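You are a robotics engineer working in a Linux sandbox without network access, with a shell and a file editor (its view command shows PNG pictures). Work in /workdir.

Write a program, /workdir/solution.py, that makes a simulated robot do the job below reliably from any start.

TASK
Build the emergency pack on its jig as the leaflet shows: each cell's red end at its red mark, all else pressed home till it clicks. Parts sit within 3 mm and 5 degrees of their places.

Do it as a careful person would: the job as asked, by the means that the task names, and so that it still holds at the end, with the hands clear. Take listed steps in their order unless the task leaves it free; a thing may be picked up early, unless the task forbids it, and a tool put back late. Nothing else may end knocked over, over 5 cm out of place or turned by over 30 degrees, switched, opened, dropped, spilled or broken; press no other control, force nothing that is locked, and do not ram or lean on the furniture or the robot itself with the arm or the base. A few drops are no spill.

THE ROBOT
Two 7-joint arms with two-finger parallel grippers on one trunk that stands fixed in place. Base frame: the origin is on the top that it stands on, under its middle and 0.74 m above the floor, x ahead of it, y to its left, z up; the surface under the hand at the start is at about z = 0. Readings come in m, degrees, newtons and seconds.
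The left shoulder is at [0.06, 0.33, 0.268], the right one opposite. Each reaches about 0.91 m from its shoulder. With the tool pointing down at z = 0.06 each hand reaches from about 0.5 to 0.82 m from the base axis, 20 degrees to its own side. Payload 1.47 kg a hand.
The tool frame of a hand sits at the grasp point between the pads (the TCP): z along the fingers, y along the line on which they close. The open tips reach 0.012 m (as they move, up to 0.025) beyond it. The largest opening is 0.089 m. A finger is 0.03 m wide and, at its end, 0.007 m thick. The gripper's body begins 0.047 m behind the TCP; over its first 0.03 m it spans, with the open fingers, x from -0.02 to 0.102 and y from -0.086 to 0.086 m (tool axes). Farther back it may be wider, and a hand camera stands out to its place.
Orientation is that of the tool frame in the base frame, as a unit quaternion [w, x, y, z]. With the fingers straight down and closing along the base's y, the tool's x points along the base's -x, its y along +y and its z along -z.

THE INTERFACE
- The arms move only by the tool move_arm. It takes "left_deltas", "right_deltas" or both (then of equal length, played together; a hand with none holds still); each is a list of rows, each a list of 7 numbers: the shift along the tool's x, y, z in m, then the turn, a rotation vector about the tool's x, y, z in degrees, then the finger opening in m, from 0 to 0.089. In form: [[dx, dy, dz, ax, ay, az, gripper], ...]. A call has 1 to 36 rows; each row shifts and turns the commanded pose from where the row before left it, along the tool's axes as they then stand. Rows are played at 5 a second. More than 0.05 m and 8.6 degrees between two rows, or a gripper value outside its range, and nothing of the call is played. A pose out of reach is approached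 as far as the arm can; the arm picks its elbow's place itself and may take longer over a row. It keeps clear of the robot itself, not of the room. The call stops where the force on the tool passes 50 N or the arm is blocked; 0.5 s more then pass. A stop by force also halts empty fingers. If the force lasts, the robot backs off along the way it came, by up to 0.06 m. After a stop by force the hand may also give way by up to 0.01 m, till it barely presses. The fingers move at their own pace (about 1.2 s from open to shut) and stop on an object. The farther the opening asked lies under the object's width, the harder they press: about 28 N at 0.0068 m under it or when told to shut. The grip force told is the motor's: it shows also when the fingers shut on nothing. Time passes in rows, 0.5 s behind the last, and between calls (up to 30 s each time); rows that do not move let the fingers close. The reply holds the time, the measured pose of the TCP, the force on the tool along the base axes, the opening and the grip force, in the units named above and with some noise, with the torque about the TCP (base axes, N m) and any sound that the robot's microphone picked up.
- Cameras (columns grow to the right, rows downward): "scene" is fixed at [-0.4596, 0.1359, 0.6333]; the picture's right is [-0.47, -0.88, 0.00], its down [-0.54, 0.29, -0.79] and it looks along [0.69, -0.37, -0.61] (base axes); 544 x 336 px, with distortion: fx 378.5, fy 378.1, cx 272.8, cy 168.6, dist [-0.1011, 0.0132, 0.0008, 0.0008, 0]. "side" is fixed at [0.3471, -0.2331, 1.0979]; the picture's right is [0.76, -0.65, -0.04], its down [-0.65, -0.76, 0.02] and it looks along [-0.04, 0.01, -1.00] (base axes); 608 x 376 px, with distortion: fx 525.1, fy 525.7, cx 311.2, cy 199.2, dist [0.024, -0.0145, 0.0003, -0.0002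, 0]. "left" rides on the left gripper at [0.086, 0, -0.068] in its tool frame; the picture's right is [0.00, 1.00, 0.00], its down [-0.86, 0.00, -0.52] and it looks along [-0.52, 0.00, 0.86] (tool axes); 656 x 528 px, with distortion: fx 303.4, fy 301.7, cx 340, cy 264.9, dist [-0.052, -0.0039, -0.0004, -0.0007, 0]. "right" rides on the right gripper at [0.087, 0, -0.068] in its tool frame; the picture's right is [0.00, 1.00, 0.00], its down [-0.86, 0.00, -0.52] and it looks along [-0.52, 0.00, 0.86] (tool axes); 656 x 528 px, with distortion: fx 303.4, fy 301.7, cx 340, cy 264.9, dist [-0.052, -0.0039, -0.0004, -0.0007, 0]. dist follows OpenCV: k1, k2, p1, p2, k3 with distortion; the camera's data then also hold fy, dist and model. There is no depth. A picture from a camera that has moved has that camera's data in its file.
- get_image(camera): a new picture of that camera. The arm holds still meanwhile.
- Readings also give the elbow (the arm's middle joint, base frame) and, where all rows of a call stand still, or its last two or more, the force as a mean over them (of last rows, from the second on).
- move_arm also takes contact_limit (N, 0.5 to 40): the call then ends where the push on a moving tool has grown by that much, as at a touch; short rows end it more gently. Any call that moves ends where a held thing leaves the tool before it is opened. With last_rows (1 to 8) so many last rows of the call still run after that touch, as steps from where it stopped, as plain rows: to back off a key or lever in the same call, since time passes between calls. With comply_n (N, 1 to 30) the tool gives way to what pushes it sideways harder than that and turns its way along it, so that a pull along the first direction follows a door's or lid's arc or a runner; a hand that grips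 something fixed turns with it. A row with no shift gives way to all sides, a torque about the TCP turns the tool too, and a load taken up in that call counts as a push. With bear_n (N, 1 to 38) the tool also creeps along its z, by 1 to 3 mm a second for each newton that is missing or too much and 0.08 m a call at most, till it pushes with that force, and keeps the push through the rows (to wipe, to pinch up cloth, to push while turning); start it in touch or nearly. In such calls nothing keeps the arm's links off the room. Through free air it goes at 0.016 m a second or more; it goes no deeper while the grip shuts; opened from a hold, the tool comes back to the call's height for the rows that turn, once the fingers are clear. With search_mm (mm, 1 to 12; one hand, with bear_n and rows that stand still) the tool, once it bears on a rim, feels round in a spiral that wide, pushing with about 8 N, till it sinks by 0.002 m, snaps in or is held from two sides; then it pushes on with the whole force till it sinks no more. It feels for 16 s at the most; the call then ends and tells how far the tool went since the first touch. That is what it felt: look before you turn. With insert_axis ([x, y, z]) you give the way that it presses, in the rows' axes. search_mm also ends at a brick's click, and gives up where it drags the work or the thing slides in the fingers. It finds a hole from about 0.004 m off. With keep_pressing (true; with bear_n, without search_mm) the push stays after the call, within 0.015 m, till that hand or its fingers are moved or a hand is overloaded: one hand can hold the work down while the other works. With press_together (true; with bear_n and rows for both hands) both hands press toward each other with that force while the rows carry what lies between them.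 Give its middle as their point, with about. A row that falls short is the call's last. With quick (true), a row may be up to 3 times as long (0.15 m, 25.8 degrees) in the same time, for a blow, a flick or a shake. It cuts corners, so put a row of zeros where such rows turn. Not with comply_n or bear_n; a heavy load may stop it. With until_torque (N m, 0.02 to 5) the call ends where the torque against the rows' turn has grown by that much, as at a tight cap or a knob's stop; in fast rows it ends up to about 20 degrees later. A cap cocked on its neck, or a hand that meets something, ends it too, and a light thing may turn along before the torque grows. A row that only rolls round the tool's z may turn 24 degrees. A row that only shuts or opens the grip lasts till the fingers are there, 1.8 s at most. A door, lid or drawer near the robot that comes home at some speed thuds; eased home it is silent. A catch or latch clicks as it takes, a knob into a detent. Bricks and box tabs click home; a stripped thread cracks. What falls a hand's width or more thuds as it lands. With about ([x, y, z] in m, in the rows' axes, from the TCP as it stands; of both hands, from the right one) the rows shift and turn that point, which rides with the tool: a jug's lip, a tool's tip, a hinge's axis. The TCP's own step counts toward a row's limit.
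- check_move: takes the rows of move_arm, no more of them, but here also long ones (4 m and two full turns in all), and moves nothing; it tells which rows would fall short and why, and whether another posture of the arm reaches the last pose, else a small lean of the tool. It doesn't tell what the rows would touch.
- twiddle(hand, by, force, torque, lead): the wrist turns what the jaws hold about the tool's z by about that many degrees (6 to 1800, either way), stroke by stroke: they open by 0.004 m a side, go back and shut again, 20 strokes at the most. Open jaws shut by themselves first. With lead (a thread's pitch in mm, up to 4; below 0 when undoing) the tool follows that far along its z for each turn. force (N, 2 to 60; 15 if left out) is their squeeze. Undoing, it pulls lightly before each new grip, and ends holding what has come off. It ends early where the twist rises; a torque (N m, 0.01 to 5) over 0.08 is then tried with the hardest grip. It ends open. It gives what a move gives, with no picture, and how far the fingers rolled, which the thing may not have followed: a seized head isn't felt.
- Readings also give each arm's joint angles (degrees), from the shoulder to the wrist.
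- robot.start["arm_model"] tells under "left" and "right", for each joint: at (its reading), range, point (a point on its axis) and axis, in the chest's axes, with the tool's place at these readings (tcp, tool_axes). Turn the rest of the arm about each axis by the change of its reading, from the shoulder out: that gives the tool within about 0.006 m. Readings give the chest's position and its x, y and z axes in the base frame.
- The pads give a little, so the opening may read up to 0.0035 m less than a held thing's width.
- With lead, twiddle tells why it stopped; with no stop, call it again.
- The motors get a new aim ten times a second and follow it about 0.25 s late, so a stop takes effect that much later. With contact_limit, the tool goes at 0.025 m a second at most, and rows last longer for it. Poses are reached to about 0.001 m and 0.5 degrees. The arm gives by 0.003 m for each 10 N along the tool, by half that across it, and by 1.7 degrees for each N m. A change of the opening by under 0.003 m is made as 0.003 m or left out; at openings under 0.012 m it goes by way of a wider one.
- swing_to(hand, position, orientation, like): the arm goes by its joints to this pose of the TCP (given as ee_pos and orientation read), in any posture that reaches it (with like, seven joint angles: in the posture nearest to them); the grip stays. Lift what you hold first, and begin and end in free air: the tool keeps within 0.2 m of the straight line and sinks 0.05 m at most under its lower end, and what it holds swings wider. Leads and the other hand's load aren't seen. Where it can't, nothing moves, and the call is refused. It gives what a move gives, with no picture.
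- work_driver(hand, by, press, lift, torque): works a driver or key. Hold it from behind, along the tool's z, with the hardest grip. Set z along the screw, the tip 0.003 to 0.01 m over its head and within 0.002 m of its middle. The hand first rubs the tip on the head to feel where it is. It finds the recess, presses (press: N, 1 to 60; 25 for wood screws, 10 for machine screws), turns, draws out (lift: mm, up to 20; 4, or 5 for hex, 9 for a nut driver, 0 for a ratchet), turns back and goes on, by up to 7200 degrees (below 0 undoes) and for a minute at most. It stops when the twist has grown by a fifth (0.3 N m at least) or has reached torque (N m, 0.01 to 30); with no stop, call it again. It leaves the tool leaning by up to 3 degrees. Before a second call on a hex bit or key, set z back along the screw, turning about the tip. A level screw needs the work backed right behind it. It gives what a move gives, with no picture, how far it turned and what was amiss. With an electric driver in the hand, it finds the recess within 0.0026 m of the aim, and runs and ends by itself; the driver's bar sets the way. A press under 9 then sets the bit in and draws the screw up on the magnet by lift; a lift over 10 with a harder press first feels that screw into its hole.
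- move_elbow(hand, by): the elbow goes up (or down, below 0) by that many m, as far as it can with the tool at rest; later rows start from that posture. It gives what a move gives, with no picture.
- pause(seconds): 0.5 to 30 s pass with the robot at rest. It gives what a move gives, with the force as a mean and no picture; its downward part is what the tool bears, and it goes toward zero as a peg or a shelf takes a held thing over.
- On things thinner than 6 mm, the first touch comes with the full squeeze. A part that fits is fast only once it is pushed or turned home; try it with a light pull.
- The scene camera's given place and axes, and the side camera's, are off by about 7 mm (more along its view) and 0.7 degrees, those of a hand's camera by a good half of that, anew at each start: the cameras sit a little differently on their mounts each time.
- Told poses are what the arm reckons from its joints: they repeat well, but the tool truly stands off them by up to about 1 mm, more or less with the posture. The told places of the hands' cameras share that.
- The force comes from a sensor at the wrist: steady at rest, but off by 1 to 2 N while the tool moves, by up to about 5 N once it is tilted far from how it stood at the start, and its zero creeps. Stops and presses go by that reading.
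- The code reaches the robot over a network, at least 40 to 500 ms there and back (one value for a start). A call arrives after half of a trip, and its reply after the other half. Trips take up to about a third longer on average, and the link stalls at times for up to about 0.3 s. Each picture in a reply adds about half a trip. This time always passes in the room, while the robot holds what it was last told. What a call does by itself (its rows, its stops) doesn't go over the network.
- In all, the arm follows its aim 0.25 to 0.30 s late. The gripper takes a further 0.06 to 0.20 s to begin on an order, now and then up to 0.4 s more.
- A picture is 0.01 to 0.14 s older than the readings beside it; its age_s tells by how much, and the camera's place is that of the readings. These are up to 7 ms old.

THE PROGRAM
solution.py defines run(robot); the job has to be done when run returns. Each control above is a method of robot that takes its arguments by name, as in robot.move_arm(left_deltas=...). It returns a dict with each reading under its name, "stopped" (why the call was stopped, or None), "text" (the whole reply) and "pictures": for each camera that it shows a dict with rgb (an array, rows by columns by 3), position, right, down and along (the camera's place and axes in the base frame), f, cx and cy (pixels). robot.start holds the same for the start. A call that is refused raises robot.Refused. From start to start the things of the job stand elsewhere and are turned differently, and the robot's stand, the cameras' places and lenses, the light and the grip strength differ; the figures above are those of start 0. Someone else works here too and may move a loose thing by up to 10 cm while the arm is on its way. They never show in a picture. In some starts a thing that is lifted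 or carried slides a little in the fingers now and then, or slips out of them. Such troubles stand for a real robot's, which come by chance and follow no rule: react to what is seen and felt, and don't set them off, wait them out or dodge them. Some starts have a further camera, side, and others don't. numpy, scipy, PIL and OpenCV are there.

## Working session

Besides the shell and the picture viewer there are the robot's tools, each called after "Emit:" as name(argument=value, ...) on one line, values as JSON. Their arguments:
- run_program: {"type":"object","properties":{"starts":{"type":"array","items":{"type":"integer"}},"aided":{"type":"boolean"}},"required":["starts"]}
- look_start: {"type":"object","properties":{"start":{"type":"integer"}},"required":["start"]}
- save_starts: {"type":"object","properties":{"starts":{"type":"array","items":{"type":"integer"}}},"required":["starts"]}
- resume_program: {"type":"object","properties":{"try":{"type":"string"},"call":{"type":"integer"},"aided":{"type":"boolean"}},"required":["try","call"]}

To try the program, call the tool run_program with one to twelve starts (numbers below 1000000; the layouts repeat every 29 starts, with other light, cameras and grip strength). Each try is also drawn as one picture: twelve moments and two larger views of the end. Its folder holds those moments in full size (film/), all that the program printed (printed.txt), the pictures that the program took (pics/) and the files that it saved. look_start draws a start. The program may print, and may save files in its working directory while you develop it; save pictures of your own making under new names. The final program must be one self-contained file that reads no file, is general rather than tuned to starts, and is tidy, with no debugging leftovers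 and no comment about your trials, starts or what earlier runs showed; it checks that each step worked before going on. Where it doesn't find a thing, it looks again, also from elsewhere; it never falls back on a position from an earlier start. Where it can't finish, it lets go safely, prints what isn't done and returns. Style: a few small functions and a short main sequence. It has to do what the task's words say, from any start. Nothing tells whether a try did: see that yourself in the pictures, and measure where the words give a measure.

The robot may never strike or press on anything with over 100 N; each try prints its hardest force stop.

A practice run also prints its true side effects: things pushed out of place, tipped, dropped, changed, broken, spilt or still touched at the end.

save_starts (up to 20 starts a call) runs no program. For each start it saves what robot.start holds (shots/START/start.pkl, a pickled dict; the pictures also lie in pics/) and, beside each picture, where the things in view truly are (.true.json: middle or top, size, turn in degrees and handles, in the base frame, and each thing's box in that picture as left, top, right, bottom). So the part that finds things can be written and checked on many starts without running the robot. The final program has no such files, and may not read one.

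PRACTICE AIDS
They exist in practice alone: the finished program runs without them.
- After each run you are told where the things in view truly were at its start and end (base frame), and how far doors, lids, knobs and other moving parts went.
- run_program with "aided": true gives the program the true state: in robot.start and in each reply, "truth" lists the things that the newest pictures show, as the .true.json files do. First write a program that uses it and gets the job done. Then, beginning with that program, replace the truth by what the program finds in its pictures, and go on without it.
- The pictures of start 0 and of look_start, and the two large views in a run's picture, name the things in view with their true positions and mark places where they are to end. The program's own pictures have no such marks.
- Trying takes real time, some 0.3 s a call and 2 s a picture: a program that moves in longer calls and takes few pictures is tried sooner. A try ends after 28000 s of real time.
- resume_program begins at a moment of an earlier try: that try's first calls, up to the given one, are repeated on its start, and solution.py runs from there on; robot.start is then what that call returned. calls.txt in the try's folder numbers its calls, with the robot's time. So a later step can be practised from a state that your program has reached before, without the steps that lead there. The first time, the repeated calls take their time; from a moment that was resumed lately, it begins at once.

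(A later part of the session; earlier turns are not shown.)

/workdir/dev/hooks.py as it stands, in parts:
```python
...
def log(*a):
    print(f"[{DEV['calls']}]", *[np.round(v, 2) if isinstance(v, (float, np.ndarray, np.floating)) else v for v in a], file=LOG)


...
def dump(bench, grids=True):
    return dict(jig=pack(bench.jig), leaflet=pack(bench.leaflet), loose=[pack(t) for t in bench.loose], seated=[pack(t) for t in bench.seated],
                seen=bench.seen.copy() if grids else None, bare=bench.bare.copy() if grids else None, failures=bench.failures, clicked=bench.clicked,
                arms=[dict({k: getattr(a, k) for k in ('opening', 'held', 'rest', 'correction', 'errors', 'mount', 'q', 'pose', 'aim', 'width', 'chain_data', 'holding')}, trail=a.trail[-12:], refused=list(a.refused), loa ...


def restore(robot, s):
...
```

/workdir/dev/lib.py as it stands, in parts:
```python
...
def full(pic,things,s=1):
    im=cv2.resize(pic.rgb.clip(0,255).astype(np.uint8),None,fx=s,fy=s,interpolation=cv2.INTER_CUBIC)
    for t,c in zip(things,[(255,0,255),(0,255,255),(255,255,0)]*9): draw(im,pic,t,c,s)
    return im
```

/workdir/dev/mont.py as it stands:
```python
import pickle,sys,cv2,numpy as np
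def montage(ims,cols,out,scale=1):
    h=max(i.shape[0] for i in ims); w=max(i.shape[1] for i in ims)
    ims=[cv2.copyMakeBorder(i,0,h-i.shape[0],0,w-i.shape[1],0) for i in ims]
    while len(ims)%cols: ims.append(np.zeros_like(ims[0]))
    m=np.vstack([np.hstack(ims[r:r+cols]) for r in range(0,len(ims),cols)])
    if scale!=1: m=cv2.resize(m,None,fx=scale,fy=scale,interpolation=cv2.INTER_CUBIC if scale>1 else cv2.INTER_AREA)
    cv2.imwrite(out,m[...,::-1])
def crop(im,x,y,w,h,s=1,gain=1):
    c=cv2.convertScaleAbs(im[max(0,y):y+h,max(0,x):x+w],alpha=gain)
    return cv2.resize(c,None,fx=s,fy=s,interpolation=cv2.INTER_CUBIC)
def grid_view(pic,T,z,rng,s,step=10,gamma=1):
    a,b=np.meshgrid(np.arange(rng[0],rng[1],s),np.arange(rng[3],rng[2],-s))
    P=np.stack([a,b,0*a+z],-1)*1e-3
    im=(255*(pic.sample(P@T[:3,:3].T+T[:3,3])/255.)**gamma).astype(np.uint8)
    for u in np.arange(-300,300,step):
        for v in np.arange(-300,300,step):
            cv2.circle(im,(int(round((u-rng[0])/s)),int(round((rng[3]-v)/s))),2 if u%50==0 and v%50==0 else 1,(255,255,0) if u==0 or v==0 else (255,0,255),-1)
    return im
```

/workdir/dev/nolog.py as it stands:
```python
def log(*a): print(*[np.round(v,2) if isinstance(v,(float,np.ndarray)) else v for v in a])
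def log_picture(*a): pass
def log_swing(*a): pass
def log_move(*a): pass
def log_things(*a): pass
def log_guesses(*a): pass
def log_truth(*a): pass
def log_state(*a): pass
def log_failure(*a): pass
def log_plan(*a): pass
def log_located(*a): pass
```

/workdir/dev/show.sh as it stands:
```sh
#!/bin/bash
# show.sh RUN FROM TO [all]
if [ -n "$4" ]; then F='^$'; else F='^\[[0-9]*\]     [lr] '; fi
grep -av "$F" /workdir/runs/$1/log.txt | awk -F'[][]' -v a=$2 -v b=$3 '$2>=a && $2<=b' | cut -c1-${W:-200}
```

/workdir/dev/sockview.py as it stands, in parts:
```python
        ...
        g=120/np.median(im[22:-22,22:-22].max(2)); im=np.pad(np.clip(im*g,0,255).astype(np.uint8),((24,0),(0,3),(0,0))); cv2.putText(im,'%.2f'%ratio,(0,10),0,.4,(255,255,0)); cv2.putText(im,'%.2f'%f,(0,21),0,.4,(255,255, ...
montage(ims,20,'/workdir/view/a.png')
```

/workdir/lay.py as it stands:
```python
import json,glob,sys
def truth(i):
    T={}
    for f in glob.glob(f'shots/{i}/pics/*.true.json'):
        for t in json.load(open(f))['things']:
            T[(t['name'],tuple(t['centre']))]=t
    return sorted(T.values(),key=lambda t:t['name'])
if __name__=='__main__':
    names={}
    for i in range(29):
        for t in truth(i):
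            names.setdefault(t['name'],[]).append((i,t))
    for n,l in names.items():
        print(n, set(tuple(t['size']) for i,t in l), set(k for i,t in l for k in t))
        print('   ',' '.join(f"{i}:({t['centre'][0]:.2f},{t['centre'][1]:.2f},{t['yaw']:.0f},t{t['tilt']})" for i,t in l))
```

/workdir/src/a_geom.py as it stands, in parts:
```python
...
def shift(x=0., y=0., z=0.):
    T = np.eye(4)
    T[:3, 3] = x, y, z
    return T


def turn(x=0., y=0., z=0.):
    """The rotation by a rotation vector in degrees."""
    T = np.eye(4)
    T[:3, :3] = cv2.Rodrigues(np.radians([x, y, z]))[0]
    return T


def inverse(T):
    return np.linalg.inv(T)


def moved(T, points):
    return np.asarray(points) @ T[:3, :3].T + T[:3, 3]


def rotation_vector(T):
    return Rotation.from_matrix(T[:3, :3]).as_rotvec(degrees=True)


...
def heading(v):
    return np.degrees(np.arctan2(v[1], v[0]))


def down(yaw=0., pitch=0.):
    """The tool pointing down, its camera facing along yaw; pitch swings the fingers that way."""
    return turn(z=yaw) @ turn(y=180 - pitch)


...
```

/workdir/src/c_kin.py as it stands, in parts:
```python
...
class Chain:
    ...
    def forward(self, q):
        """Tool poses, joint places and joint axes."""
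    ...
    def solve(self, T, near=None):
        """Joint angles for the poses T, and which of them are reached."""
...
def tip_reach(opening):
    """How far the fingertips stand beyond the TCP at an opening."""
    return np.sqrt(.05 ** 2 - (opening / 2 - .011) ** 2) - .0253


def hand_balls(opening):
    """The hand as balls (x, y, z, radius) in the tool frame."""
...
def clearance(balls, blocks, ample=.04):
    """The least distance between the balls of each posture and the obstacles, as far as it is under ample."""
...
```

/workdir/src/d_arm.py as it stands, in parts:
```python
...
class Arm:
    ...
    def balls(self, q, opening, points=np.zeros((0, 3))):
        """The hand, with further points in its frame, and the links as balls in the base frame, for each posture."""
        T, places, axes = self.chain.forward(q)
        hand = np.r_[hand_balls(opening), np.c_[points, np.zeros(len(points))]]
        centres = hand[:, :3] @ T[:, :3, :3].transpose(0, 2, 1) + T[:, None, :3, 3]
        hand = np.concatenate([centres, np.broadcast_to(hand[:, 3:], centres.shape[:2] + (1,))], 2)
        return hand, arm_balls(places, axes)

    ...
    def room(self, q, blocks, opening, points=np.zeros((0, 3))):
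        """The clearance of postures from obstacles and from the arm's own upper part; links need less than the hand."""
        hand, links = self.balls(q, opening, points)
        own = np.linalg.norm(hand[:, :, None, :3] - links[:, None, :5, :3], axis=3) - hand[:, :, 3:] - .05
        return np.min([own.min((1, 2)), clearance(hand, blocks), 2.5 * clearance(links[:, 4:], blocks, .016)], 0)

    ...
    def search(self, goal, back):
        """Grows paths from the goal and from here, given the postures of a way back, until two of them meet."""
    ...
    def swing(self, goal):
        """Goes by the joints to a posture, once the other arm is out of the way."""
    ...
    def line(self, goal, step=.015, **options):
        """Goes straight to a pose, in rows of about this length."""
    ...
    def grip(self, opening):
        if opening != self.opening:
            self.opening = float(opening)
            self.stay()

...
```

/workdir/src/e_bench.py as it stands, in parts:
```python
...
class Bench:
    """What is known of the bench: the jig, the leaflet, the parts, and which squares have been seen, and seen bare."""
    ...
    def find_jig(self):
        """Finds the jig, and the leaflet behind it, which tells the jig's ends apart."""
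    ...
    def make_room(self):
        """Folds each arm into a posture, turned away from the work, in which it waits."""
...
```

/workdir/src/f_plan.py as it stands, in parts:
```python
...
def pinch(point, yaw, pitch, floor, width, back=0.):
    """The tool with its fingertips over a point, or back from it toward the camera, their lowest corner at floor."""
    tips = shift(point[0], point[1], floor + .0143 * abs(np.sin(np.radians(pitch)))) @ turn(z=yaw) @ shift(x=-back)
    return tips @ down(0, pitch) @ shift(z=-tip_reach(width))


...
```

```bash
cd /workdir; sed -i 's/| cut -c1-\${W:-200}/| uniq | cut -c1-${W:-200}/' dev/show.sh; for d in runs/0[23]*; do [ -f $d/log.txt ] && n=$(grep -a REFUSED $d/log.txt | uniq | wc -l) && [ $n -gt 0 ] && echo -n "$(basename $d):$n "; done; echo; W=200 dev/show.sh 039_start172 287 291 all; cat dev/lib.py | head -80
```

```text
024_start0:2 024_start12:16 024_start14:1 024_start6:3 024_start9:3 025_start25:3 026_start1:5 026_start21:7 027_start10:1 027_start11:3 027_start22:4 027_start28:4 027_start5:5 027_start8:1 029_start11:3 030_start13:4 030_start16:1 030_start17:4 030_start18:3 030_start7:4 031_start19:2 031_start20:1 031_start24:10 031_start26:1 031_start27:3 039_start147:50 039_start153:1 039_start163:2 039_start165:3 039_start172:41 
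[287] over green terminal [0.28 1.86] 0.74 [0.6]
[288]     l 1 [ 8.04 -0.39  8.95]  z 62.52 e [-5.4 -0.  -7.1] F [0.6 0.  0.1] w 33.2 0.1 left hand out of reach, approached as far as the arm can: row 1 (row 1: the arm would meet the robot's body; sh
[288] truth green lamp terminal [-0.35  0.73  0.5 ] yaw -86.0 -87.46 tilt 90
[289]     l 6 [15.43  0.   18.39] {'contact_limit': 6} z 38.54 e [-5.8  0.1 -6.8] F [ 0.9 -0.2 -0.3] w 33.2 0.0 
[290]     l 1 [0. 0. 0.]  z 39.34 e [-5.6  0.  -8. ] F [ 1.3 -0.8  2.3] w 0.0 21.6 
[291]     l 1 [0. 0. 0.]  z 38.14 e [-5.8  0.1 -6.3] F [ 0.5 -0.2 -0.3] w 34.0 0.0 
[291] FAILURE 2 the fingers did not close on the green terminal
import sys,pickle,time,glob,json,os; sys.path.insert(0,'/workdir/dev'); sys.path.insert(0,'/workdir')
from mont import *
import lay
for f in sorted(glob.glob('/workdir/src/*.py')): exec(compile(open(f).read(),f,'exec'))
def paint(pic): return (PALETTE[pic.classes]).astype(np.uint8)
def draw(im,pic,thing,col=(255,0,255),s=1,off=(0,0)):
    L=inverse(pic.camera)@thing.pose; pts,n,ch=outline(pic,thing,L)
    for p in pic.pixels(moved(L,pts)): cv2.circle(im,tuple(int(v) for v in np.round(((p-off+.5)*s-.5)*16)),12,col,-1,cv2.LINE_AA,4)
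    return im
def zoom(pic,things,s=3,pad=20,gamma=1,around=None):
    px=np.concatenate([pic.project(moved(t.pose,t.kind.shape.frame())) for t in (around or things)])
    lo=np.clip(px.min(0)-pad,0,600).astype(int); hi=np.clip(px.max(0)+pad,10,700).astype(int)
    im=cv2.resize((255*(pic.rgb[lo[1]:hi[1],lo[0]:hi[0]].clip(0,255)/255)**gamma).astype(np.uint8),None,fx=s,fy=s,interpolation=cv2.INTER_CUBIC)
    for t,c in zip(things,[(255,0,255),(0,255,255),(255,255,0)]*9): draw(im,pic,t,c,s,lo)
    return im
exec(open('/workdir/dev/nolog.py').read())
class Fake:
    class Refused(Exception): pass
    def __init__(s,i): s.start=pickle.load(open(f'/workdir/shots/{i}/start.pkl','rb'))
def true_jig(i):
    cells=[t for t in lay.truth(i) if 'cell' in t['name']]
    return shift(*np.mean([t['centre'] for t in cells],0)[:2])@turn(z=cells[0]['yaw'])@shift(-.255,.11)
def true_leaflet(i):
    t=[t for t in lay.truth(i) if 'leaf' in t['name']][0]
    return shift(*t['centre'][:2])@turn(z=t['yaw'])@shift(y=-.0965)
class Sim(Fake):
    """kinematics only"""
    def __init__(s,i): Fake.__init__(s,i); s.state={k:v for k,v in s.start.items() if k!='pictures'}; s.state['stopped']=None; s.n=0
    def put(s,hand,q):
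        T=s.bench.arms[hand=='right'].chain.forward(q)[0][0]; x,y,z,w=Rotation.from_matrix(T[:3,:3]).as_quat()
        s.state.update({hand+'_ee_pos':T[:3,3],hand+'_orientation':[w,x,y,z],hand+'_joint angles':np.degrees(q)}); return s.state
    def swing_to(s,hand,position,orientation,like): s.n+=1; return s.put(hand,np.radians(like))
    def move_arm(s,left_deltas=None,right_deltas=None,**k):
        hand='left' if left_deltas else 'right'; a=s.bench.arms[hand=='right']; T=a.pose
        for r in left_deltas or right_deltas: T=T@shift(*r[:3])@turn(*r[3:6])
        s.state[hand+'_opening']=r[6]
        return s.put(hand,a.chain.solve(T,a.q)[0][0])
def sim_bench(i):
    r=Sim(i); r.bench=B=Bench(r); return B
KEY={'case':CASE,'board':BOARD,'fuse':FUSE,'relay':RELAY,'green lamp':GREEN,'orange':ORANGE,'cord':CORD,'cell':CELL,'lid':LID,'cover':COVER,'lens':LENS,'button':BUTTON}
def kind_of(n): return next((k for s,k in KEY.items() if s in n),None)
def true_bench(i,rng=None):
    B=sim_bench(i); B.jig=Thing(JIG,true_jig(i)); B.leaflet=Thing(LEAFLET,true_leaflet(i)@LEAN); B.make_room()
    for t in lay.truth(i):
        k=kind_of(t['name'])
        if k:
            rest=k.rests[1 if k is FUSE else 2 if k in(GREEN,ORANGE,CORD) else 0]
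            B.loose.append(Thing(k,shift(*t['centre'][:2])@turn(z=t['yaw']+(rng.integers(4)*90 if rng and k.socket else 0))@rest))
    sq=B.squares; balls=np.c_[sq.reshape(-1,3),np.zeros(B.bare.size)][:,None]
    B.bare=(clearance(balls,[t.block() for t in B.things]+B.tall).reshape(B.bare.shape)>.01)&(abs(B.grid[...,0])<.5)&(abs(B.grid[...,1]+.05)<.3); B.seen[:]=True
    return B
_h={}; _src=open('/workdir/dev/hooks.py').read(); exec(_src[:_src.index('LOG =')]+_src[_src.index('def pack('):_src.index('def log_picture(')])
class Run:
    def __init__(s,r,st='*'):
        s.dir=glob.glob(f'/workdir/runs/{int(r):03d}_start{st}')[0]; s.D=pickle.load(open(s.dir+'/dev.pkl','rb'))
        s.files=[f for f in sorted(glob.glob(s.dir+'/pics/*.png')) if not os.path.basename(f).startswith('000')]
        s.files.sort(key=lambda f:int(os.path.basename(f).split('_')[0])); s.files=s.files[-len(s.D['pics']):]
        s.calls=[p['call'] for p in s.D['pics']]
    def data(s,call):
        f=s.files[s.calls.index(call)]; d=json.load(open(f[:-4]+'.json')); d['rgb']=cv2.imread(f)[...,::-1].copy(); return d
    def get(s,call,dress=True):
        st=s.D['pics'][s.calls.index(call)]; B=restore(None,st); arm=B.arms[st['arm']=='right']
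        B.seen,B.bare=np.zeros((2,*B.grid.shape[:2]),bool)
        pic=Picture(s.data(call)); pic.told=pic.camera; pic.camera=arm.pose@arm.mount@arm.correction
        if dress: B.dress(pic,arm)
        return B,arm,pic
def full(pic,things,s=1):
    im=cv2.resize(pic.rgb.clip(0,255).astype(np.uint8),None,fx=s,fy=s,interpolation=cv2.INTER_CUBIC)
    for t,c in zip(things,[(255,0,255),(0,255,255),(255,255,0)]*9): draw(im,pic,t,c,s)
    return im
```

View /workdir/runs/039_start147/film.png

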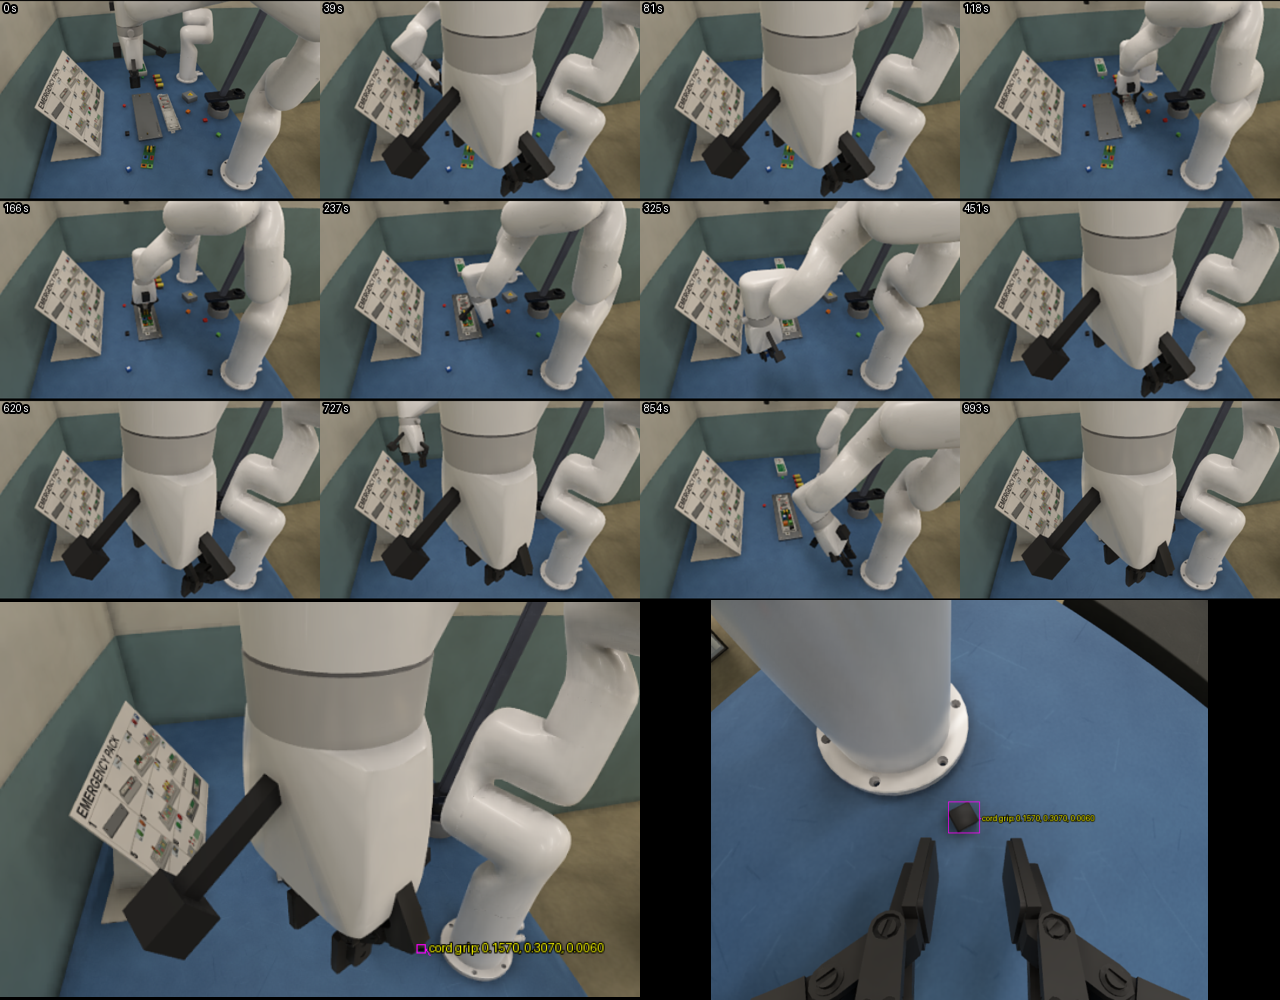

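```bash
cd /workdir; grep -ah "out of reach" runs/*/log.txt | sed 's/.*out of reach/out of reach/' | cut -c1-330 | sed 's/[0-9.]\+/N/g' | sort | uniq -c | sort -rn | head -12; ls runs/039_start147; head -c 900 runs/039_start147/calls.txt; grep -a "^\[288\]" runs/039_start172/log.txt | head -1 | cut -c90-600
```

```text
      2 out of reach, approached as far as the arm can: row N (row N: the arm would meet the robot's body; short by N m and N degrees)
calls.txt
dev.pkl
film
film.png
log.txt
pics
printed.txt
solution.py
1 3.5 s swing_to
2 5.7 s swing_to
3 7.9 s swing_to
4 10.1 s swing_to
5 12.1 s swing_to
6 12.2 s get_image
7 13.4 s swing_to
8 15.8 s swing_to
9 15.9 s get_image
10 19.8 s swing_to
11 19.8 s get_image
12 23.9 s swing_to
13 23.9 s get_image
14 26.1 s swing_to
15 26.2 s get_image
16 28.2 s swing_to
17 30.1 s swing_to
18 32.5 s swing_to
19 34.2 s swing_to
20 35.3 s swing_to
21 35.4 s get_image
22 37.4 s swing_to
23 39.0 s swing_to
24 39.0 s get_image
25 41.0 s swing_to
26 41.1 s get_image
27 43.3 s swing_to
28 43.4 s get_image
29 46.9 s swing_to
30 47.0 s get_image
31 55.5 s swing_to
32 55.6 s get_image
33 59.2 s swing_to
34 59.2 s get_image
35 61.2 s swing_to
36 63.3 s swing_to
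37 64.5 s swing_to
38 64.6 s get_image
39 68.7 s swing_to
40 69.7 s swing_to
41 71.5 s swing_to
42 72.5 s swing_to
43 72.6 s get_image
44 75.3 s swing_to
45 77.0 s swing_to
46 79.1 s swing_to
47 81.0 s swing_to
48 81left hand out of reach, approached as far as the arm can: row 1 (row 1: the arm would meet the robot's body; short by 0.009 m and 1.0 degrees)
```

```bash
cd /workdir; cat > dev/refus.py <<'E'
from lib import *
import re
def load():
    out=[]
    for d in sorted(glob.glob('/workdir/runs/0[2345]*')):
        if not os.path.exists(d+'/dev.pkl') or not os.path.exists(d+'/log.txt') or int(os.path.basename(d)[:3])<26: continue
        L=list(dict.fromkeys(l for l in open(d+'/log.txt',errors='ignore') if 'REFUSED' in l))
        if not L: continue
        D=pickle.load(open(d+'/dev.pkl','rb'))
        if not D['pics']: continue
        for l in L:
            c=int(l[1:l.index(']')]); a,b=[np.radians(np.array(x.split(),float)) for x in re.findall(r'\[([^\]]*)\]',l)[1:3]]
            sts=sorted([(p['call'],p) for p in D['pics']]+list(D['states'].items()),key=lambda s:s[0])
            st=next((p for k,p in sts if k>=c),sts[-1][1])
            B=restore(None,st)
            out.append((os.path.basename(d),c,B,a,b,l[l.index('REFUSED')+8:l.index('; noth')]))
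    return out
E
./r <<'E'
from refus import *
R=load(); print(len(R), collections.Counter(r[5] for r in R))
for n,c,B,a,b,why in R:
    if abs(a-b).max()>.26: continue
    # which arm: the one for which the hand is over the bench and closest to anything
    res=[]
    for arm in B.arms:
        r=[]
        for q in (a,b):
            hand,links=arm.balls(q,arm.opening)
            own=(np.linalg.norm(hand[:, :, None, :3] - links[:, None, :5, :3], axis=3) - hand[:, :, 3:] - .05).min()
            r.append([own,clearance(hand,B.stand[4:],.2)[0],clearance(hand,B.stand[:4],.2)[0],clearance(links[:,4:],B.stand,.2)[0]])
        res.append((np.min(r[1]),arm,r))
    m,arm,r=min(res,key=lambda x:abs(x[0]-.02))
    T=arm.chain.forward(b)[0][0]
    print(n,c,arm.name[0],round(arm.opening*1e3),(np.array(r[0])*1e3).round(),(np.array(r[1])*1e3).round(),(T[:3,3]*1e3).round(),'z',T[:3,2].round(1),'x',T[:3,0].round(1))
E
```

```text
163 Counter({'it found no way there': 163})
030_start13 521 r 89 [392. 163. 200. 106.] [408.   9. 200.  67.] [150. 311.  64.] z [-0.4 -0.  -0.9] x [ 0.9  0.  -0.4]
030_start13 522 r 89 [404.  88. 200. 107.] [408.   9. 200.  67.] [150. 311.  64.] z [-0.4 -0.  -0.9] x [ 0.9  0.  -0.4]
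031_start24 971 l 89 [384. 200. 196.  31.] [398. 200. 200.  26.] [-326. -138.  204.] z [ 0.2 -0.1 -1. ] x [-0.9  0.3 -0.2]
031_start24 1203 r 89 [ 54.  11. 200.  93.] [ 44.   9. 200.  54.] [ 199. -387.  204.] z [ 0.  -0.2 -1. ] x [-0.2  1.  -0.2]
031_start27 1805 l 89 [ 72.  14. 176.  51.] [ 93.  14. 159.  69.] [137. 260.  79.] z [-0.6  0.2 -0.8] x [ 0.7 -0.3 -0.6]
039_start147 411 r 89 [404.  48. 200. 107.] [408.   7. 200.  68.] [147. 307.  74.] z [-0.4  0.  -0.9] x [ 0.9  0.  -0.4]
039_start147 418 r 89 [404.  50. 200. 107.] [408.   7. 200.  68.] [147. 307.  74.] z [-0.4  0.  -0.9] x [ 0.9  0.  -0.4]
039_start147 421 r 30 [400.  29. 200. 107.] [397.  14. 200.  94.] [160. 306.  66.] z [-0.5  0.2 -0.9] x [ 0.8 -0.3 -0.5]
039_start147 431 r 30 [403.  56. 200. 107.] [400.  18. 200. 108.] [167. 303.  64.] z [-0.7  0.3 -0.6] x [-0.6  0.2  0.8]
039_start147 439 l 30 [156. 116. 200. 104.] [112.  16. 200.  77.] [164. 304.  66.] z [-0.6  0.2 -0.8] x [ 0.7 -0.3 -0.6]
039_start147 440 l 30 [132.  68. 200. 104.] [112.  16. 200.  77.] [164. 304.  66.] z [-0.6  0.2 -0.8] x [ 0.7 -0.3 -0.6]
039_start147 464 r 34 [394.  56. 200. 111.] [409.  17. 200. 110.] [167. 306.  64.] z [-0.8  0.  -0.6] x [-0.6  0.   0.8]
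039_start147 473 l 89 [382.  91. 200. 105.] [377.  15. 194. 106.] [ 162. -303.   66.] z [-0.5 -0.4 -0.8] x [ 0.6  0.5 -0.6]
039_start147 479 r 34 [395.  19. 200. 107.] [393.  18. 200. 107.] [177. 332.  74.] z [-0.6  0.4 -0.7] x [-0.6  0.4  0.7]
039_start147 489 r 34 [392.  25. 200.  81.] [389.  20. 200.  83.] [168. 328.  76.] z [-0.4  0.3 -0.9] x [ 0.9 -0.  -0.4]
039_start147 512 l 30 [116.  24. 200.  87.] [ 93.  14. 200.  41.] [161. 305.  66.] z [-0.5  0.2 -0.9] x [ 0.8 -0.3 -0.5]
039_start147 522 l 30 [410.  29. 200. 103.] [412.  20. 200.  98.] [ 175. -309.   83.] z [-0.5  0.  -0.9] x [ 0.7 -0.6 -0.4]
039_start147 523 l 30 [411.  25. 200. 101.] [412.  20. 200.  98.] [ 175. -309.   83.] z [-0.5  0.  -0.9] x [ 0.7 -0.6 -0.4]
039_start147 531 l 30 [381.  55. 200. 106.] [381.  13. 200. 107.] [ 167. -300.   62.] z [-0.7 -0.5 -0.5] x [-0.4 -0.3  0.9]
039_start147 541 r 34 [406.  31. 200. 111.] [392.  19. 200. 112.] [169. 306.  62.] z [-0.9  0.  -0.5] x [-0.5  0.   0.9]
039_start147 566 l 36 [109.  22. 200.  80.] [107.  17. 200.  77.] [167. 307.  69.] z [-0.6 -0.  -0.8] x [ 0.8  0.  -0.6]
039_start147 577 l 36 [408.  21. 200.  99.] [408.  17. 200.  96.] [ 174. -308.   82.] z [-0.5  0.1 -0.9] x [ 0.6 -0.7 -0.4]
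039_start147 590 l 36 [352.  44. 190. 105.] [350.   7. 185. 106.] [ 163. -299.   64.] z [-0.4 -0.6 -0.6] x [-0.3 -0.5  0.8]
039_start172 292 r 89 [124.  25. 136.  71.] [ 95.  25. 143.  76.] [ 129. -256.   88.] z [-0.4 -0.5 -0.8] x [ 0.5  0.6 -0.6]
039_start172 306 r 34 [348.  23. 155. 105.] [364.   7. 165. 105.] [129. 260.  66.] z [-0.5  0.4 -0.8] x [ 0.6 -0.5 -0.6]
039_start172 310 r 34 [331.  11. 147. 105.] [335.   7. 146. 105.] [126. 257.  66.] z [-0.3  0.5 -0.8] x [ 0.4 -0.6 -0.6]
039_start172 325 l 34 [ 61.  66. 154. 106.] [ 33.  10. 159. 106.] [132. 257.  62.] z [-0.7  0.5 -0.5] x [-0.4  0.3  0.9]
039_start172 333 l 89 [102.  40. 162.  80.] [ 91.  11. 160.  66.] [134. 263.  80.] z [-0.6  0.2 -0.8] x [ 0.7 -0.3 -0.6]
039_start172 341 l 89 [391.  48. 177. 106.] [387.  15. 161. 106.] [ 138. -261.   82.] z [-0.6 -0.2 -0.8] x [ 0.7  0.3 -0.6]
039_start172 350 r 89 [145.  78.  95.  70.] [132.  25. 122.  63.] [ 128. -254.   62.] z [-0.5 -0.7 -0.5] x [-0.3 -0.4  0.9]
039_start172 364 r 89 [ 50.  47. 167. 106.] [ 32.  26. 137. 106.] [ 132. -257.   62.] z [-0.7 -0.5 -0.5] x [-0.4 -0.3  0.9]
039_start172 378 l 89 [365.  65. 157. 105.] [362.  21. 143. 105.] [ 128. -261.   66.] z [-0.5 -0.4 -0.8] x [ 0.6  0.5 -0.6]
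039_start172 391 r 34 [146.  65. 119.  72.] [132.  10. 124.  64.] [ 128. -253.   62.] z [-0.5 -0.7 -0.5] x [-0.3 -0.4  0.9]
039_start172 405 l 89 [366.  66. 158. 105.] [363.  21. 144. 105.] [ 128. -261.   66.] z [-0.5 -0.4 -0.8] x [ 0.6  0.5 -0.6]
039_start172 414 l 34 [ 61.  66. 151. 106.] [ 33.  11. 158. 106.] [132. 257.  62.] z [-0.7  0.6 -0.5] x [-0.4  0.3  0.9]
039_start172 428 r 89 [142.  39. 122.  97.] [132.  26. 123.  63.] [ 128. -254.   62.] z [-0.5 -0.7 -0.5] x [-0.3 -0.4  0.9]
039_start172 445 r 89 [ 59.  79. 141. 106.] [ 32.  25. 138. 106.] [ 132. -258.   62.] z [-0.7 -0.5 -0.5] x [-0.4 -0.3  0.9]
039_start172 457 l 89 [351.  91. 175. 104.] [339.  21. 141. 105.] [ 125. -258.   66.] z [-0.4 -0.5 -0.8] x [ 0.4  0.6 -0.6]
039_start172 458 l 89 [344.  49. 152. 105.] [339.  21. 141. 105.] [ 125. -258.   66.] z [-0.4 -0.5 -0.8] x [ 0.4  0.6 -0.6]
```

```bash
cd /workdir; cat > dev/x_probe.py <<'E'
def run(robot):
    bench = Bench(robot)
    bench.find_jig(); bench.make_room()
    out = []
    rng = np.random.default_rng(0)
    foot = np.r_[bench.arms[0].chain.foot, 0]
    for arm in bench.arms[::-1]:
        for opening in (.03, .089):
            home = shift(*foot + (.2, -.14, .12)) @ down(-35, -20)
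            q, ok = arm.chain.solve([home])
            arm.swing(q[0]); arm.grip(opening)
            n = 0
            while n < (110 if opening < .05 else 40):
                az = rng.uniform(-70, 0)
                way = turn(z=az)[:3, 0]
                back = rng.random() < .25
                yaw = az + rng.uniform(-90, 90) + 180 * back
                pitch = rng.uniform(20, 60) if back else rng.uniform(-60, 0)
                h = rng.choice([.002, .002, .03, .06])
                A = pinch(foot + way * .17, yaw, pitch, h, opening)
                Z = pinch(foot + way * .06, yaw, pitch, h, opening)
                qa, ok = arm.chain.solve([A])
                if not ok[0] or arm.room(qa, bench.stand, opening)[0] < .03 or abs(qa[0] - arm.q)[6] > 2.9:
                    continue
                n += 1
                rows = []
                for P, Q in ((arm.aim, shift(*way * .06) @ A), (shift(*way * .06) @ A, A)):
                    D = inverse(P) @ Q
                    rows.append([*D[:3, 3].tolist(), *rotation_vector(D).tolist(), opening])
                D = inverse(A) @ Z
                rows += [[*(D[:3, 3] / 22).tolist(), 0, 0, 0, opening]] * 22
                r = robot.check_move(**{arm.name + '_deltas': rows})
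                out.append((arm.name, opening, A, Z, qa[0], r['text']))
                if n < 3: print(r['text'][:700], [k for k in r])
    pickle.dump((out, foot, dump(bench)), open('probe.pkl', 'wb'))
E
python3 dev/build.py extra=dev/x_probe.py
```

```text
2221 lines
```

Emit:
run_program(starts=[147], aided=true)

```text
start 147: the program ran to its end; ended at 60 s after 315 calls; force stops 0; side effects: none; picture: runs/040_start147/film.png
truly, at the start (base frame, m): white pack case middle [0.234, -0.048, 0.008], turned -89.0 degrees; charger board middle [0.361, 0.196, 0.01], turned -106.0 degrees; yellow cell middle [0.239, -0.258, 0.015], turned -89.0 degrees; yellow cell middle [0.241, -0.306, 0.015], turned -89.0 degrees; yellow cell middle [0.242, -0.354, 0.015], turned -89.0 degrees; blue relay middle [0.439, 0.244, 0.009], turned 23.0 degrees; red fuse middle [0.082, 0.047, 0.006], turned 1.0 degrees; orange mains terminal middle [0.143, -0.023, 0.007], turned -54.0 degrees; green lamp terminal middle [0.058, 0.144, 0.007], turned -58.0 degrees; cord grip middle [0.434, 0.067, 0.006], turned -2.0 degrees; cord grip middle [0.157, 0.307, 0.006], turned 159.0 degrees; long pack lid middle [0.323, -0.491, 0.015], turned 92.0 degrees; grey terminal cover middle [0.106, -0.123, 0.015], turned -73.0 degrees; red test button middle [0.44, -0.119, 0.007], turned 37.0 degrees; green charge lens middle [0.322, -0.368, 0.007], turned 48.0 degrees; emergency pack leaflet middle [0.638, -0.048, 0.133], turned -90.0 degrees
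truly, at the end (base frame, m): white pack case middle [0.234, -0.048, 0.008], turned -89.0 degrees; charger board middle [0.361, 0.196, 0.01], turned -106.0 degrees; yellow cell middle [0.239, -0.258, 0.015], turned -89.0 degrees; yellow cell middle [0.241, -0.306, 0.015], turned -89.0 degrees; yellow cell middle [0.242, -0.354, 0.015], turned -89.0 degrees; blue relay middle [0.439, 0.244, 0.009], turned 23.0 degrees; red fuse middle [0.082, 0.047, 0.006], turned 1.0 degrees; orange mains terminal middle [0.143, -0.023, 0.007], turned -54.0 degrees; green lamp terminal middle [0.058, 0.144, 0.007], turned -58.0 degrees; cord grip middle [0.434, 0.067, 0.006], turned -2.0 degrees; cord grip middle [0.157, 0.307, 0.006], turned 159.0 degrees; long pack lid middle [0.323, -0.491, 0.015], turned 92.0 degrees; grey terminal cover middle [0.106, -0.123, 0.015], turned -73.0 degrees; red test button middle [0.44, -0.119, 0.007], turned 37.0 degrees; green charge lens middle [0.322, -0.368, 0.007], turned 48.0 degrees; emergency pack leaflet middle [0.638, -0.048, 0.133], turned -90.0 degrees
right hand would fall short: row 9, 10, 11, 12, 13, 14, 15, 16, 17, 18, 19, 20, 21, 22, 23, 24 (row 9: the arm would meet the robot's body; short by 0.004 m and 0.0 degrees; no clear posture reaches the last pose from here) ['stopped', 'text', 'right hand would fall short', 'truth', 'pictures']
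right hand would fall short: row 22, 23, 24 (row 22: the arm would meet the robot's body; short by 0.007 m and 0.0 degrees; no clear posture reaches the last pose from here) ['stopped', 'text', 'right hand would fall short', 'truth', 'pictures']
right hand would fall short: row 17, 18, 19, 20, 21, 22, 23, 24 (row 17: the arm would meet the robot's body; short by 0.004 m and 0.0 degrees; no clear posture reaches the last pose from here) ['stopped', 'text', 'right hand would fall short', 'truth', 'pictures']
right hand would fall short: row 10, 11, 12, 13, 14, 15, 16, 17, 18, 19, 20, 21, 22, 23, 24 (row 10: the arm would meet the robot's body; short by 0.004 m and 0.0 degrees; no clear posture reaches the last pose from here) ['stopped', 'text', 'right hand would fall short', 'truth', 'pictures']
left hand would fall short: row 1, 2, 3, 4, 5, 6, 7, 8, 9, 10, 11, 12, 13, 14, 15, 16, 17, 18, 19, 20, 21, 22, 23, 24 (row 1: joint 2, 7 at its end (1 is at the shoulder); short by 0.038 m and 71.0 degrees; no clear posture reaches the last pose from here) ['stopped', 'text', 'left hand would fall short', 'truth', 'pictures']
left hand would fall short: row 17, 18, 19, 20, 21, 22, 23, 24 (row 17: the arm would meet the robot's body; short by 0.004 m and 0.0 degrees; no clear posture reaches the last pose from here) ['stopped', 'text', 'left hand would fall short', 'truth', 'pictures']
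left hand would fall short: row 2, 11, 12, 13, 14, 15, 16, 17, 18, 19, 20, 21, 22, 23, 24 (row 2: the arm would meet the robot's body; short by 0.01 m and 0.0 degrees; no clear posture reaches the last pose from here) ['stopped', 'text', 'left hand would fall short', 'truth', 'pictures']
left hand would fall short: row 15, 16, 17, 18, 19, 20, 21, 22, 23, 24 (row 15: the arm would meet the robot's body; short by 0.005 m and 0.0 degrees; no clear posture reaches the last pose from here) ['stopped', 'text', 'left hand would fall short', 'truth', 'pictures']
calls 315 t 56.6 cpu 8
```

```bash
cd /workdir; cat > dev/probe.py <<'E'
from lib import *
import re
out,foot,st=pickle.load(open('/workdir/runs/040_start147/probe.pkl','rb'))
B=restore(None,st); P=[]
for name,op,A,Z,qa,text in out:
    m=re.search(r'row ([\d, ]+) \(row (\d+): ([^;]*); short by ([\d.]+)',text)
    if not m: continue
    first=int(m[2])
    if first<4 or 'body' not in m[3]: continue
    f=(first-2-.5)/22
    T=A.copy(); T[:3,3]=A[:3,3]+f*(Z-A)[:3,3]
    P.append((name,op,T))
E
./r <<'E'
from probe import *
print(len(P))
rows=[]
for name,op,T in P:
    tip=moved(T,(0,0,tip_reach(op)))
    rad=(tip-foot)*(1,1,0); r=np.linalg.norm(rad); az=heading(rad)
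    pitch=np.degrees(np.arcsin(T[2,0])); yaw=(heading(-T[:3,0])-az+180)%360-180
    hb=hand_balls(op); balls=np.c_[moved(T,hb[:,:3]),hb[:,3]]
    d=np.linalg.norm((balls[:,:3]-foot)[:,:2],axis=1)-balls[:,3]-.063
    rows.append((name[0],op*1e3,round(pitch),round(yaw),round(tip[2]*1e3),round(r*1e3),round(d.min()*1e3),(hb[d.argmin()]*1e3).round().astype(int).tolist()))
for r in sorted(rows,key=lambda r:(r[1],r[4]>25,r[4]>55,r[3]))[::2]: print(*r)
E
```

```text
211
l 30.0 -58 -177 14 78 7 [-15, -15, 25, 0]
l 30.0 -38 -170 11 82 6 [-15, -15, 25, 0]
l 30.0 -25 -157 8 92 10 [-15, -22, 25, 0]
r 30.0 -48 -145 13 88 5 [-15, -22, 25, 0]
l 30.0 -31 -135 9 97 10 [-15, -22, 25, 0]
l 30.0 -55 -120 14 98 12 [-15, -22, 25, 0]
l 30.0 -52 -114 13 102 16 [-15, -22, 25, 0]
l 30.0 -33 -110 10 113 18 [0, -52, -50, 15]
l 30.0 -42 -96 12 127 20 [0, -52, -50, 15]
r 30.0 8 -87 4 148 19 [0, -52, -50, 15]
r 30.0 48 -81 13 107 12 [0, -52, -50, 15]
l 30.0 41 -80 11 108 8 [0, -52, -50, 15]
l 30.0 43 -70 12 97 11 [15, -22, 25, 0]
l 30.0 41 -62 11 98 10 [15, -22, 25, 0]
l 30.0 55 -54 14 98 12 [15, -22, 25, 0]
r 30.0 12 -48 5 118 5 [95, 0, -81, 20]
l 30.0 41 -43 11 88 2 [15, -22, 25, 0]
l 30.0 28 -41 9 112 6 [95, 0, -81, 20]
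l 30.0 50 -29 13 82 2 [15, -22, 25, 0]
r 30.0 16 -26 6 132 -2 [95, 0, -81, 20]
l 30.0 29 -25 9 113 1 [95, 0, -81, 20]
l 30.0 24 -20 8 128 5 [95, 0, -81, 20]
r 30.0 25 -11 8 117 -7 [95, 0, -81, 20]
l 30.0 26 -7 8 132 11 [95, 0, -81, 20]
r 30.0 45 -4 12 78 1 [95, 0, -81, 20]
r 30.0 24 1 8 122 -4 [95, 0, -81, 20]
r 30.0 41 5 11 72 -12 [95, 0, -81, 20]
r 30.0 53 16 13 82 7 [15, 22, 25, 0]
r 30.0 23 20 8 118 -6 [95, 0, -81, 20]
r 30.0 28 31 9 103 -8 [95, 0, -81, 20]
r 30.0 52 35 13 83 1 [15, 22, 25, 0]
r 30.0 7 50 4 127 15 [95, 0, -81, 20]
r 30.0 15 75 6 137 20 [0, 52, -50, 15]
r 30.0 34 87 10 138 20 [0, 52, -50, 15]
r 30.0 8 89 4 148 19 [0, 52, -50, 15]
r 30.0 -50 168 13 68 -6 [-15, 15, 25, 0]
l 30.0 -46 -156 40 92 13 [-15, -22, 25, 0]
l 30.0 -56 -143 42 103 21 [-15, -22, 25, 0]
r 30.0 -47 -135 40 98 12 [-15, -22, 25, 0]
r 30.0 -53 -131 41 97 13 [-15, -22, 25, 0]
r 30.0 39 -75 39 108 13 [0, -52, -50, 15]
r 30.0 55 -66 42 103 16 [15, -22, 25, 0]
r 30.0 53 -56 41 102 17 [15, -22, 25, 0]
l 30.0 17 -46 34 138 22 [95, 0, -81, 20]
r 30.0 37 -41 39 93 0 [95, 0, -81, 20]
l 30.0 20 -30 35 128 3 [95, 0, -81, 20]
l 30.0 19 -24 35 133 1 [95, 0, -81, 20]
r 30.0 50 -20 41 92 15 [15, -22, 25, 0]
r 30.0 42 -17 39 98 14 [95, 0, -81, 20]
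r 30.0 43 11 40 93 11 [95, 0, -81, 20]
r 30.0 38 39 39 92 1 [95, 0, -81, 20]
r 30.0 26 42 36 97 -10 [95, 0, -81, 20]
r 30.0 6 58 32 123 11 [0, 52, -50, 15]
l 30.0 -56 -162 72 93 17 [-15, -22, 25, 0]
l 30.0 -56 -158 72 92 15 [-15, -22, 25, 0]
l 30.0 -20 -152 65 98 13 [-15, -22, 25, 0]
l 30.0 -40 -147 69 102 19 [-15, -22, 25, 0]
r 30.0 -39 -139 69 98 12 [-15, -22, 25, 0]
l 30.0 -50 -138 71 93 9 [-15, -22, 25, 0]
l 30.0 -45 -126 70 98 11 [-15, -22, 25, 0]
l 30.0 -43 -107 70 103 15 [0, -52, -50, 15]
l 30.0 39 -86 69 113 4 [0, -52, -50, 15]
l 30.0 47 -84 70 107 7 [0, -52, -50, 15]
l 30.0 27 -79 67 108 -1 [0, -52, -50, 15]
l 30.0 58 -72 72 103 16 [5, -23, 15, 4]
l 30.0 35 -54 68 98 5 [95, 0, -81, 20]
l 30.0 17 -49 64 117 7 [95, 0, -81, 20]
l 30.0 54 -33 72 98 17 [15, -22, 25, 0]
l 30.0 53 -18 71 97 21 [15, -22, 25, 0]
l 30.0 30 -17 67 102 -9 [95, 0, -81, 20]
l 30.0 26 -9 66 113 -8 [95, 0, -81, 20]
r 30.0 48 31 71 98 16 [15, 22, 25, 0]
r 30.0 15 77 64 128 9 [0, 52, -50, 15]
r 89.0 -27 -154 8 92 7 [-15, -44, 12, 0]
l 89.0 -54 -145 14 97 8 [-15, -51, 12, 0]
r 89.0 -39 -132 11 112 9 [-15, -51, 12, 0]
l 89.0 -52 -127 13 118 12 [-15, -51, 12, 0]
l 89.0 -26 -107 8 138 14 [0, -68, -48, 14]
l 89.0 -41 -100 11 138 14 [0, -68, -48, 14]
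l 89.0 25 -77 8 138 9 [0, -68, -48, 14]
l 89.0 58 -66 14 118 6 [15, -51, 12, 0]
l 89.0 38 -49 11 108 3 [15, -51, 12, 0]
r 89.0 22 -36 7 118 -2 [95, 0, -81, 20]
r 89.0 33 -26 10 107 -1 [95, 0, -81, 20]
l 89.0 58 -20 14 68 -3 [15, -44, 12, 0]
l 89.0 23 -6 8 158 23 [95, 0, -81, 20]
r 89.0 49 -1 13 68 -8 [95, 0, -81, 20]
r 89.0 22 1 7 128 -8 [95, 0, -81, 20]
r 89.0 21 13 7 132 -4 [95, 0, -81, 20]
r 89.0 18 33 6 123 -6 [95, 0, -81, 20]
r 89.0 6 58 4 138 15 [0, 73, -66, 15]
r 89.0 34 66 10 128 13 [15, 51, 12, 0]
l 89.0 -38 -113 39 132 18 [-15, -51, 12, 0]
l 89.0 -35 -100 38 142 16 [0, -68, -48, 14]
l 89.0 41 -73 39 128 13 [15, -51, 12, 0]
l 89.0 20 -46 35 132 18 [95, 0, -81, 20]
l 89.0 33 -36 38 103 -3 [95, 0, -81, 20]
r 89.0 36 -15 38 93 -11 [95, 0, -81, 20]
r 89.0 37 1 39 98 -5 [95, 0, -81, 20]
l 89.0 -56 168 42 77 10 [-15, 44, 12, 0]
l 89.0 -41 -103 69 128 11 [0, -68, -48, 14]
l 89.0 26 -76 66 133 7 [0, -68, -48, 14]
r 89.0 37 -59 69 128 16 [15, -51, 12, 0]
r 89.0 46 23 70 102 21 [15, 44, 12, 0]
r 89.0 17 38 64 118 -4 [95, 0, -81, 20]
l 89.0 -57 168 72 77 10 [-15, 44, 12, 0]
```

```bash
cd /workdir; ./r <<'E'
from probe import *
from scipy.optimize import least_squares
T=np.array([p[2] for p in P]); op=np.array([p[1] for p in P]); half=op/2*1e3; tip=tip_reach(op)*1e3
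Tm=T.copy(); Tm[:,:3,3]=(T[:,:3,3]-foot)*1e3
def balls(x):
    o=np.ones(len(T))
    b=[]
    for s in (-1,1):
        b+=[(0*o,s*(half+x[0]),tip-x[1],x[2]*o),(0*o,s*(x[3]+x[4]*half),x[5]-.55*half,x[6]*o)]
    b+=[(x[7]*o,0*o,x[8]*o,x[9]*o)]
    b=np.array(b).transpose(2,0,1)
    return np.einsum('nij,nkj->nki',Tm[:,:3,:3],b[...,:3])+Tm[:,None,:3,3], b[...,3]
def res(x,mode):
    c,r=balls(x)
    if mode==0:
        d=np.hypot(np.linalg.norm(c[...,:2],axis=2),c[...,2]-np.clip(c[...,2],x[10],x[11]))-r-63
        d=np.minimum(d,np.linalg.norm(c[...,:2],axis=2)-r-x[12])
    else:
        d=np.min([np.linalg.norm(c-(0,0,z),axis=2)-r-R for z,R in zip(x[10::2],[63,*x[13::2]])],0)
    return d.min(1)
for mode,x1 in ((0,[50,120,45]),(1,[50,63,110,55,190,60]),(1,[40,63,75,63,120,55,190,60])):
    x0=np.array([4,10,30,41,.72,-42,35,95,-81,35,*x1],float)
    f=least_squares(lambda x:np.r_[res(x,mode),(x-x0)*.02],x0,loss='soft_l1',f_scale=2)
    r=res(f.x,mode); print(f.x.round(1),np.percentile(r,[1,5,25,50,75,95,99]).round(1))
# nearest parts to feet in the saved starts
out=[]
for d in glob.glob('shots/*'):
    i=int(d.split('/')[1])
    for t in lay.truth(i):
        r=min(np.hypot(t['centre'][0]-.06,t['centre'][1]-y) for y in(.33,-.33))
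        if r<.135: out.append((round(r*1e3),i,i%29,t['name'][:9]))
print(sorted(out))
E
```

```text
[ -2.5  15.3  37.   42.1   0.5 -55.5  40.9  85.7 -92.7  43.8  62.2  65.3  47.9] [-11.6  -7.2  -3.4   0.3   2.7   6.6  17.6]
[ -2.2  15.5  37.3  39.2   0.5 -65.3  47.8  83.3 -92.4  49.4  63.1  63.  170.1  47.5 185.3  42.6] [-12.4  -8.   -3.1   0.1   2.6   6.5  14.1]
[ -2.1  15.   17.4  30.1   0.7 -76.8  38.3  88.2 -93.2  28.6 161.4  63.   62.6  82.6 120.9  55.  191.6  59.9] [-11.4  -7.2  -3.3   0.3   2.8   6.3  17.1]
[(88, 27, 27, 'green lam'), (88, 56, 27, 'green lam'), (88, 85, 27, 'green lam'), (89, 12, 12, 'orange ma'), (89, 41, 12, 'orange ma'), (89, 70, 12, 'orange ma'), (94, 14, 14, 'cord grip'), (94, 43, 14, 'cord grip'), (94, 72, 14, 'cord grip'), (100, 2, 2, 'cord grip'), (100, 31, 2, 'cord grip'), (100, 60, 2, 'cord grip'), (105, 35, 6, 'green lam'), (110, 3, 3, 'green lam'), (110, 32, 3, 'green lam'), (110, 52, 23, 'red test '), (110, 61, 3, 'green lam'), (110, 81, 23, 'red test '), (111, 16, 16, 'green cha'), (111, 45, 16, 'green cha'), (111, 74, 16, 'green cha'), (115, 13, 13, 'green lam'), (115, 42, 13, 'green lam'), (115, 71, 13, 'green lam'), (116, 11, 11, 'cord grip'), (116, 40, 11, 'cord grip'), (116, 69, 11, 'cord grip'), (117, 4, 4, 'blue rela'), (117, 33, 4, 'blue rela'), (117, 62, 4, 'blue rela'), (118, 0, 0, 'white pac'), (118, 29, 0, 'white pac'), (118, 58, 0, 'white pac'), (121, 13, 13, 'yellow ce'), (121, 42, 13, 'yellow ce'), (121, 71, 13, 'yellow ce'), (122, 3, 3, 'cord grip'), (122, 19, 19, 'green lam'), (122, 32, 3, 'cord grip'), (122, 48, 19, 'green lam'), (122, 61, 3, 'cord grip'), (122, 77, 19, 'green lam'), (123, 27, 27, 'cord grip'), (123, 56, 27, 'cord grip'), (123, 85, 27, 'cord grip'), (127, 6, 6, 'blue rela'), (127, 35, 6, 'blue rela'),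 (127, 64, 6, 'blue rela'), (129, 8, 8, 'yellow ce'), (129, 37, 8, 'yellow ce'), (129, 66, 8, 'yellow ce'), (133, 8, 8, 'yellow ce'), (133, 37, 8, 'yellow ce'), (133, 66, 8, 'yellow ce')]
```

```bash
cd /workdir; ./r <<'E'
from probe import *
rows=[]
for name,op,T in P:
    tip=moved(T,(0,0,tip_reach(op)))
    rad=(tip-foot)*(1,1,0); r=np.linalg.norm(rad); az=heading(rad)
    pitch=np.degrees(np.arcsin(T[2,0])); yaw=(heading(-T[:3,0])-az+180)%360-180
    hb=hand_balls(op); balls=np.c_[moved(T,hb[:,:3]),hb[:,3]]
    d=np.linalg.norm((balls[:,:3]-foot)[:,:2],axis=1)-balls[:,3]-.063
    b=balls[d.argmin()]; k=0 if hb[d.argmin(),2]>0 else 2 if hb[d.argmin(),0]>.05 else 1
    rows.append((k,name=='left',heading(b[:3]-foot),b[2]*1e3,d.min()*1e3,pitch,yaw,op))
rows=np.array(rows)
im=np.full((660,1260,3),255,np.uint8)
for k in range(3):
    for j,(col,lo,hi) in enumerate(((2,-110,40),(3,0,200))):
        o=np.array([420*k,330*j]); cv2.rectangle(im,tuple(o+5),tuple(o+(415,325)),(0,0,0))
        for v in (-10,0,10,20): cv2.line(im,tuple(o+(5,int(220-8*v))),tuple(o+(415,int(220-8*v))),(200,200,200)); cv2.putText(im,str(v),tuple(o+(6,int(220-8*v))),0,.4,(0,0,0))
        for v in range(lo+10*(j==0),hi,20): cv2.putText(im,str(v),tuple(o+(int((v-lo)/(hi-lo)*400)+5,320)),0,.35,(0,0,0))
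        for r in rows[rows[:,0]==k]:
            c=(255,0,0) if r[3]<25 else (0,160,0) if r[3]<60 else (0,0,255)
            cv2.circle(im,tuple((o+((r[col]-lo)/(hi-lo)*400+10,220-8*r[4])).astype(int)),3,c,-1 if r[1] else 1)
cv2.imwrite('view/a.png',im[...,::-1])
E
```

```text
(no output)
```

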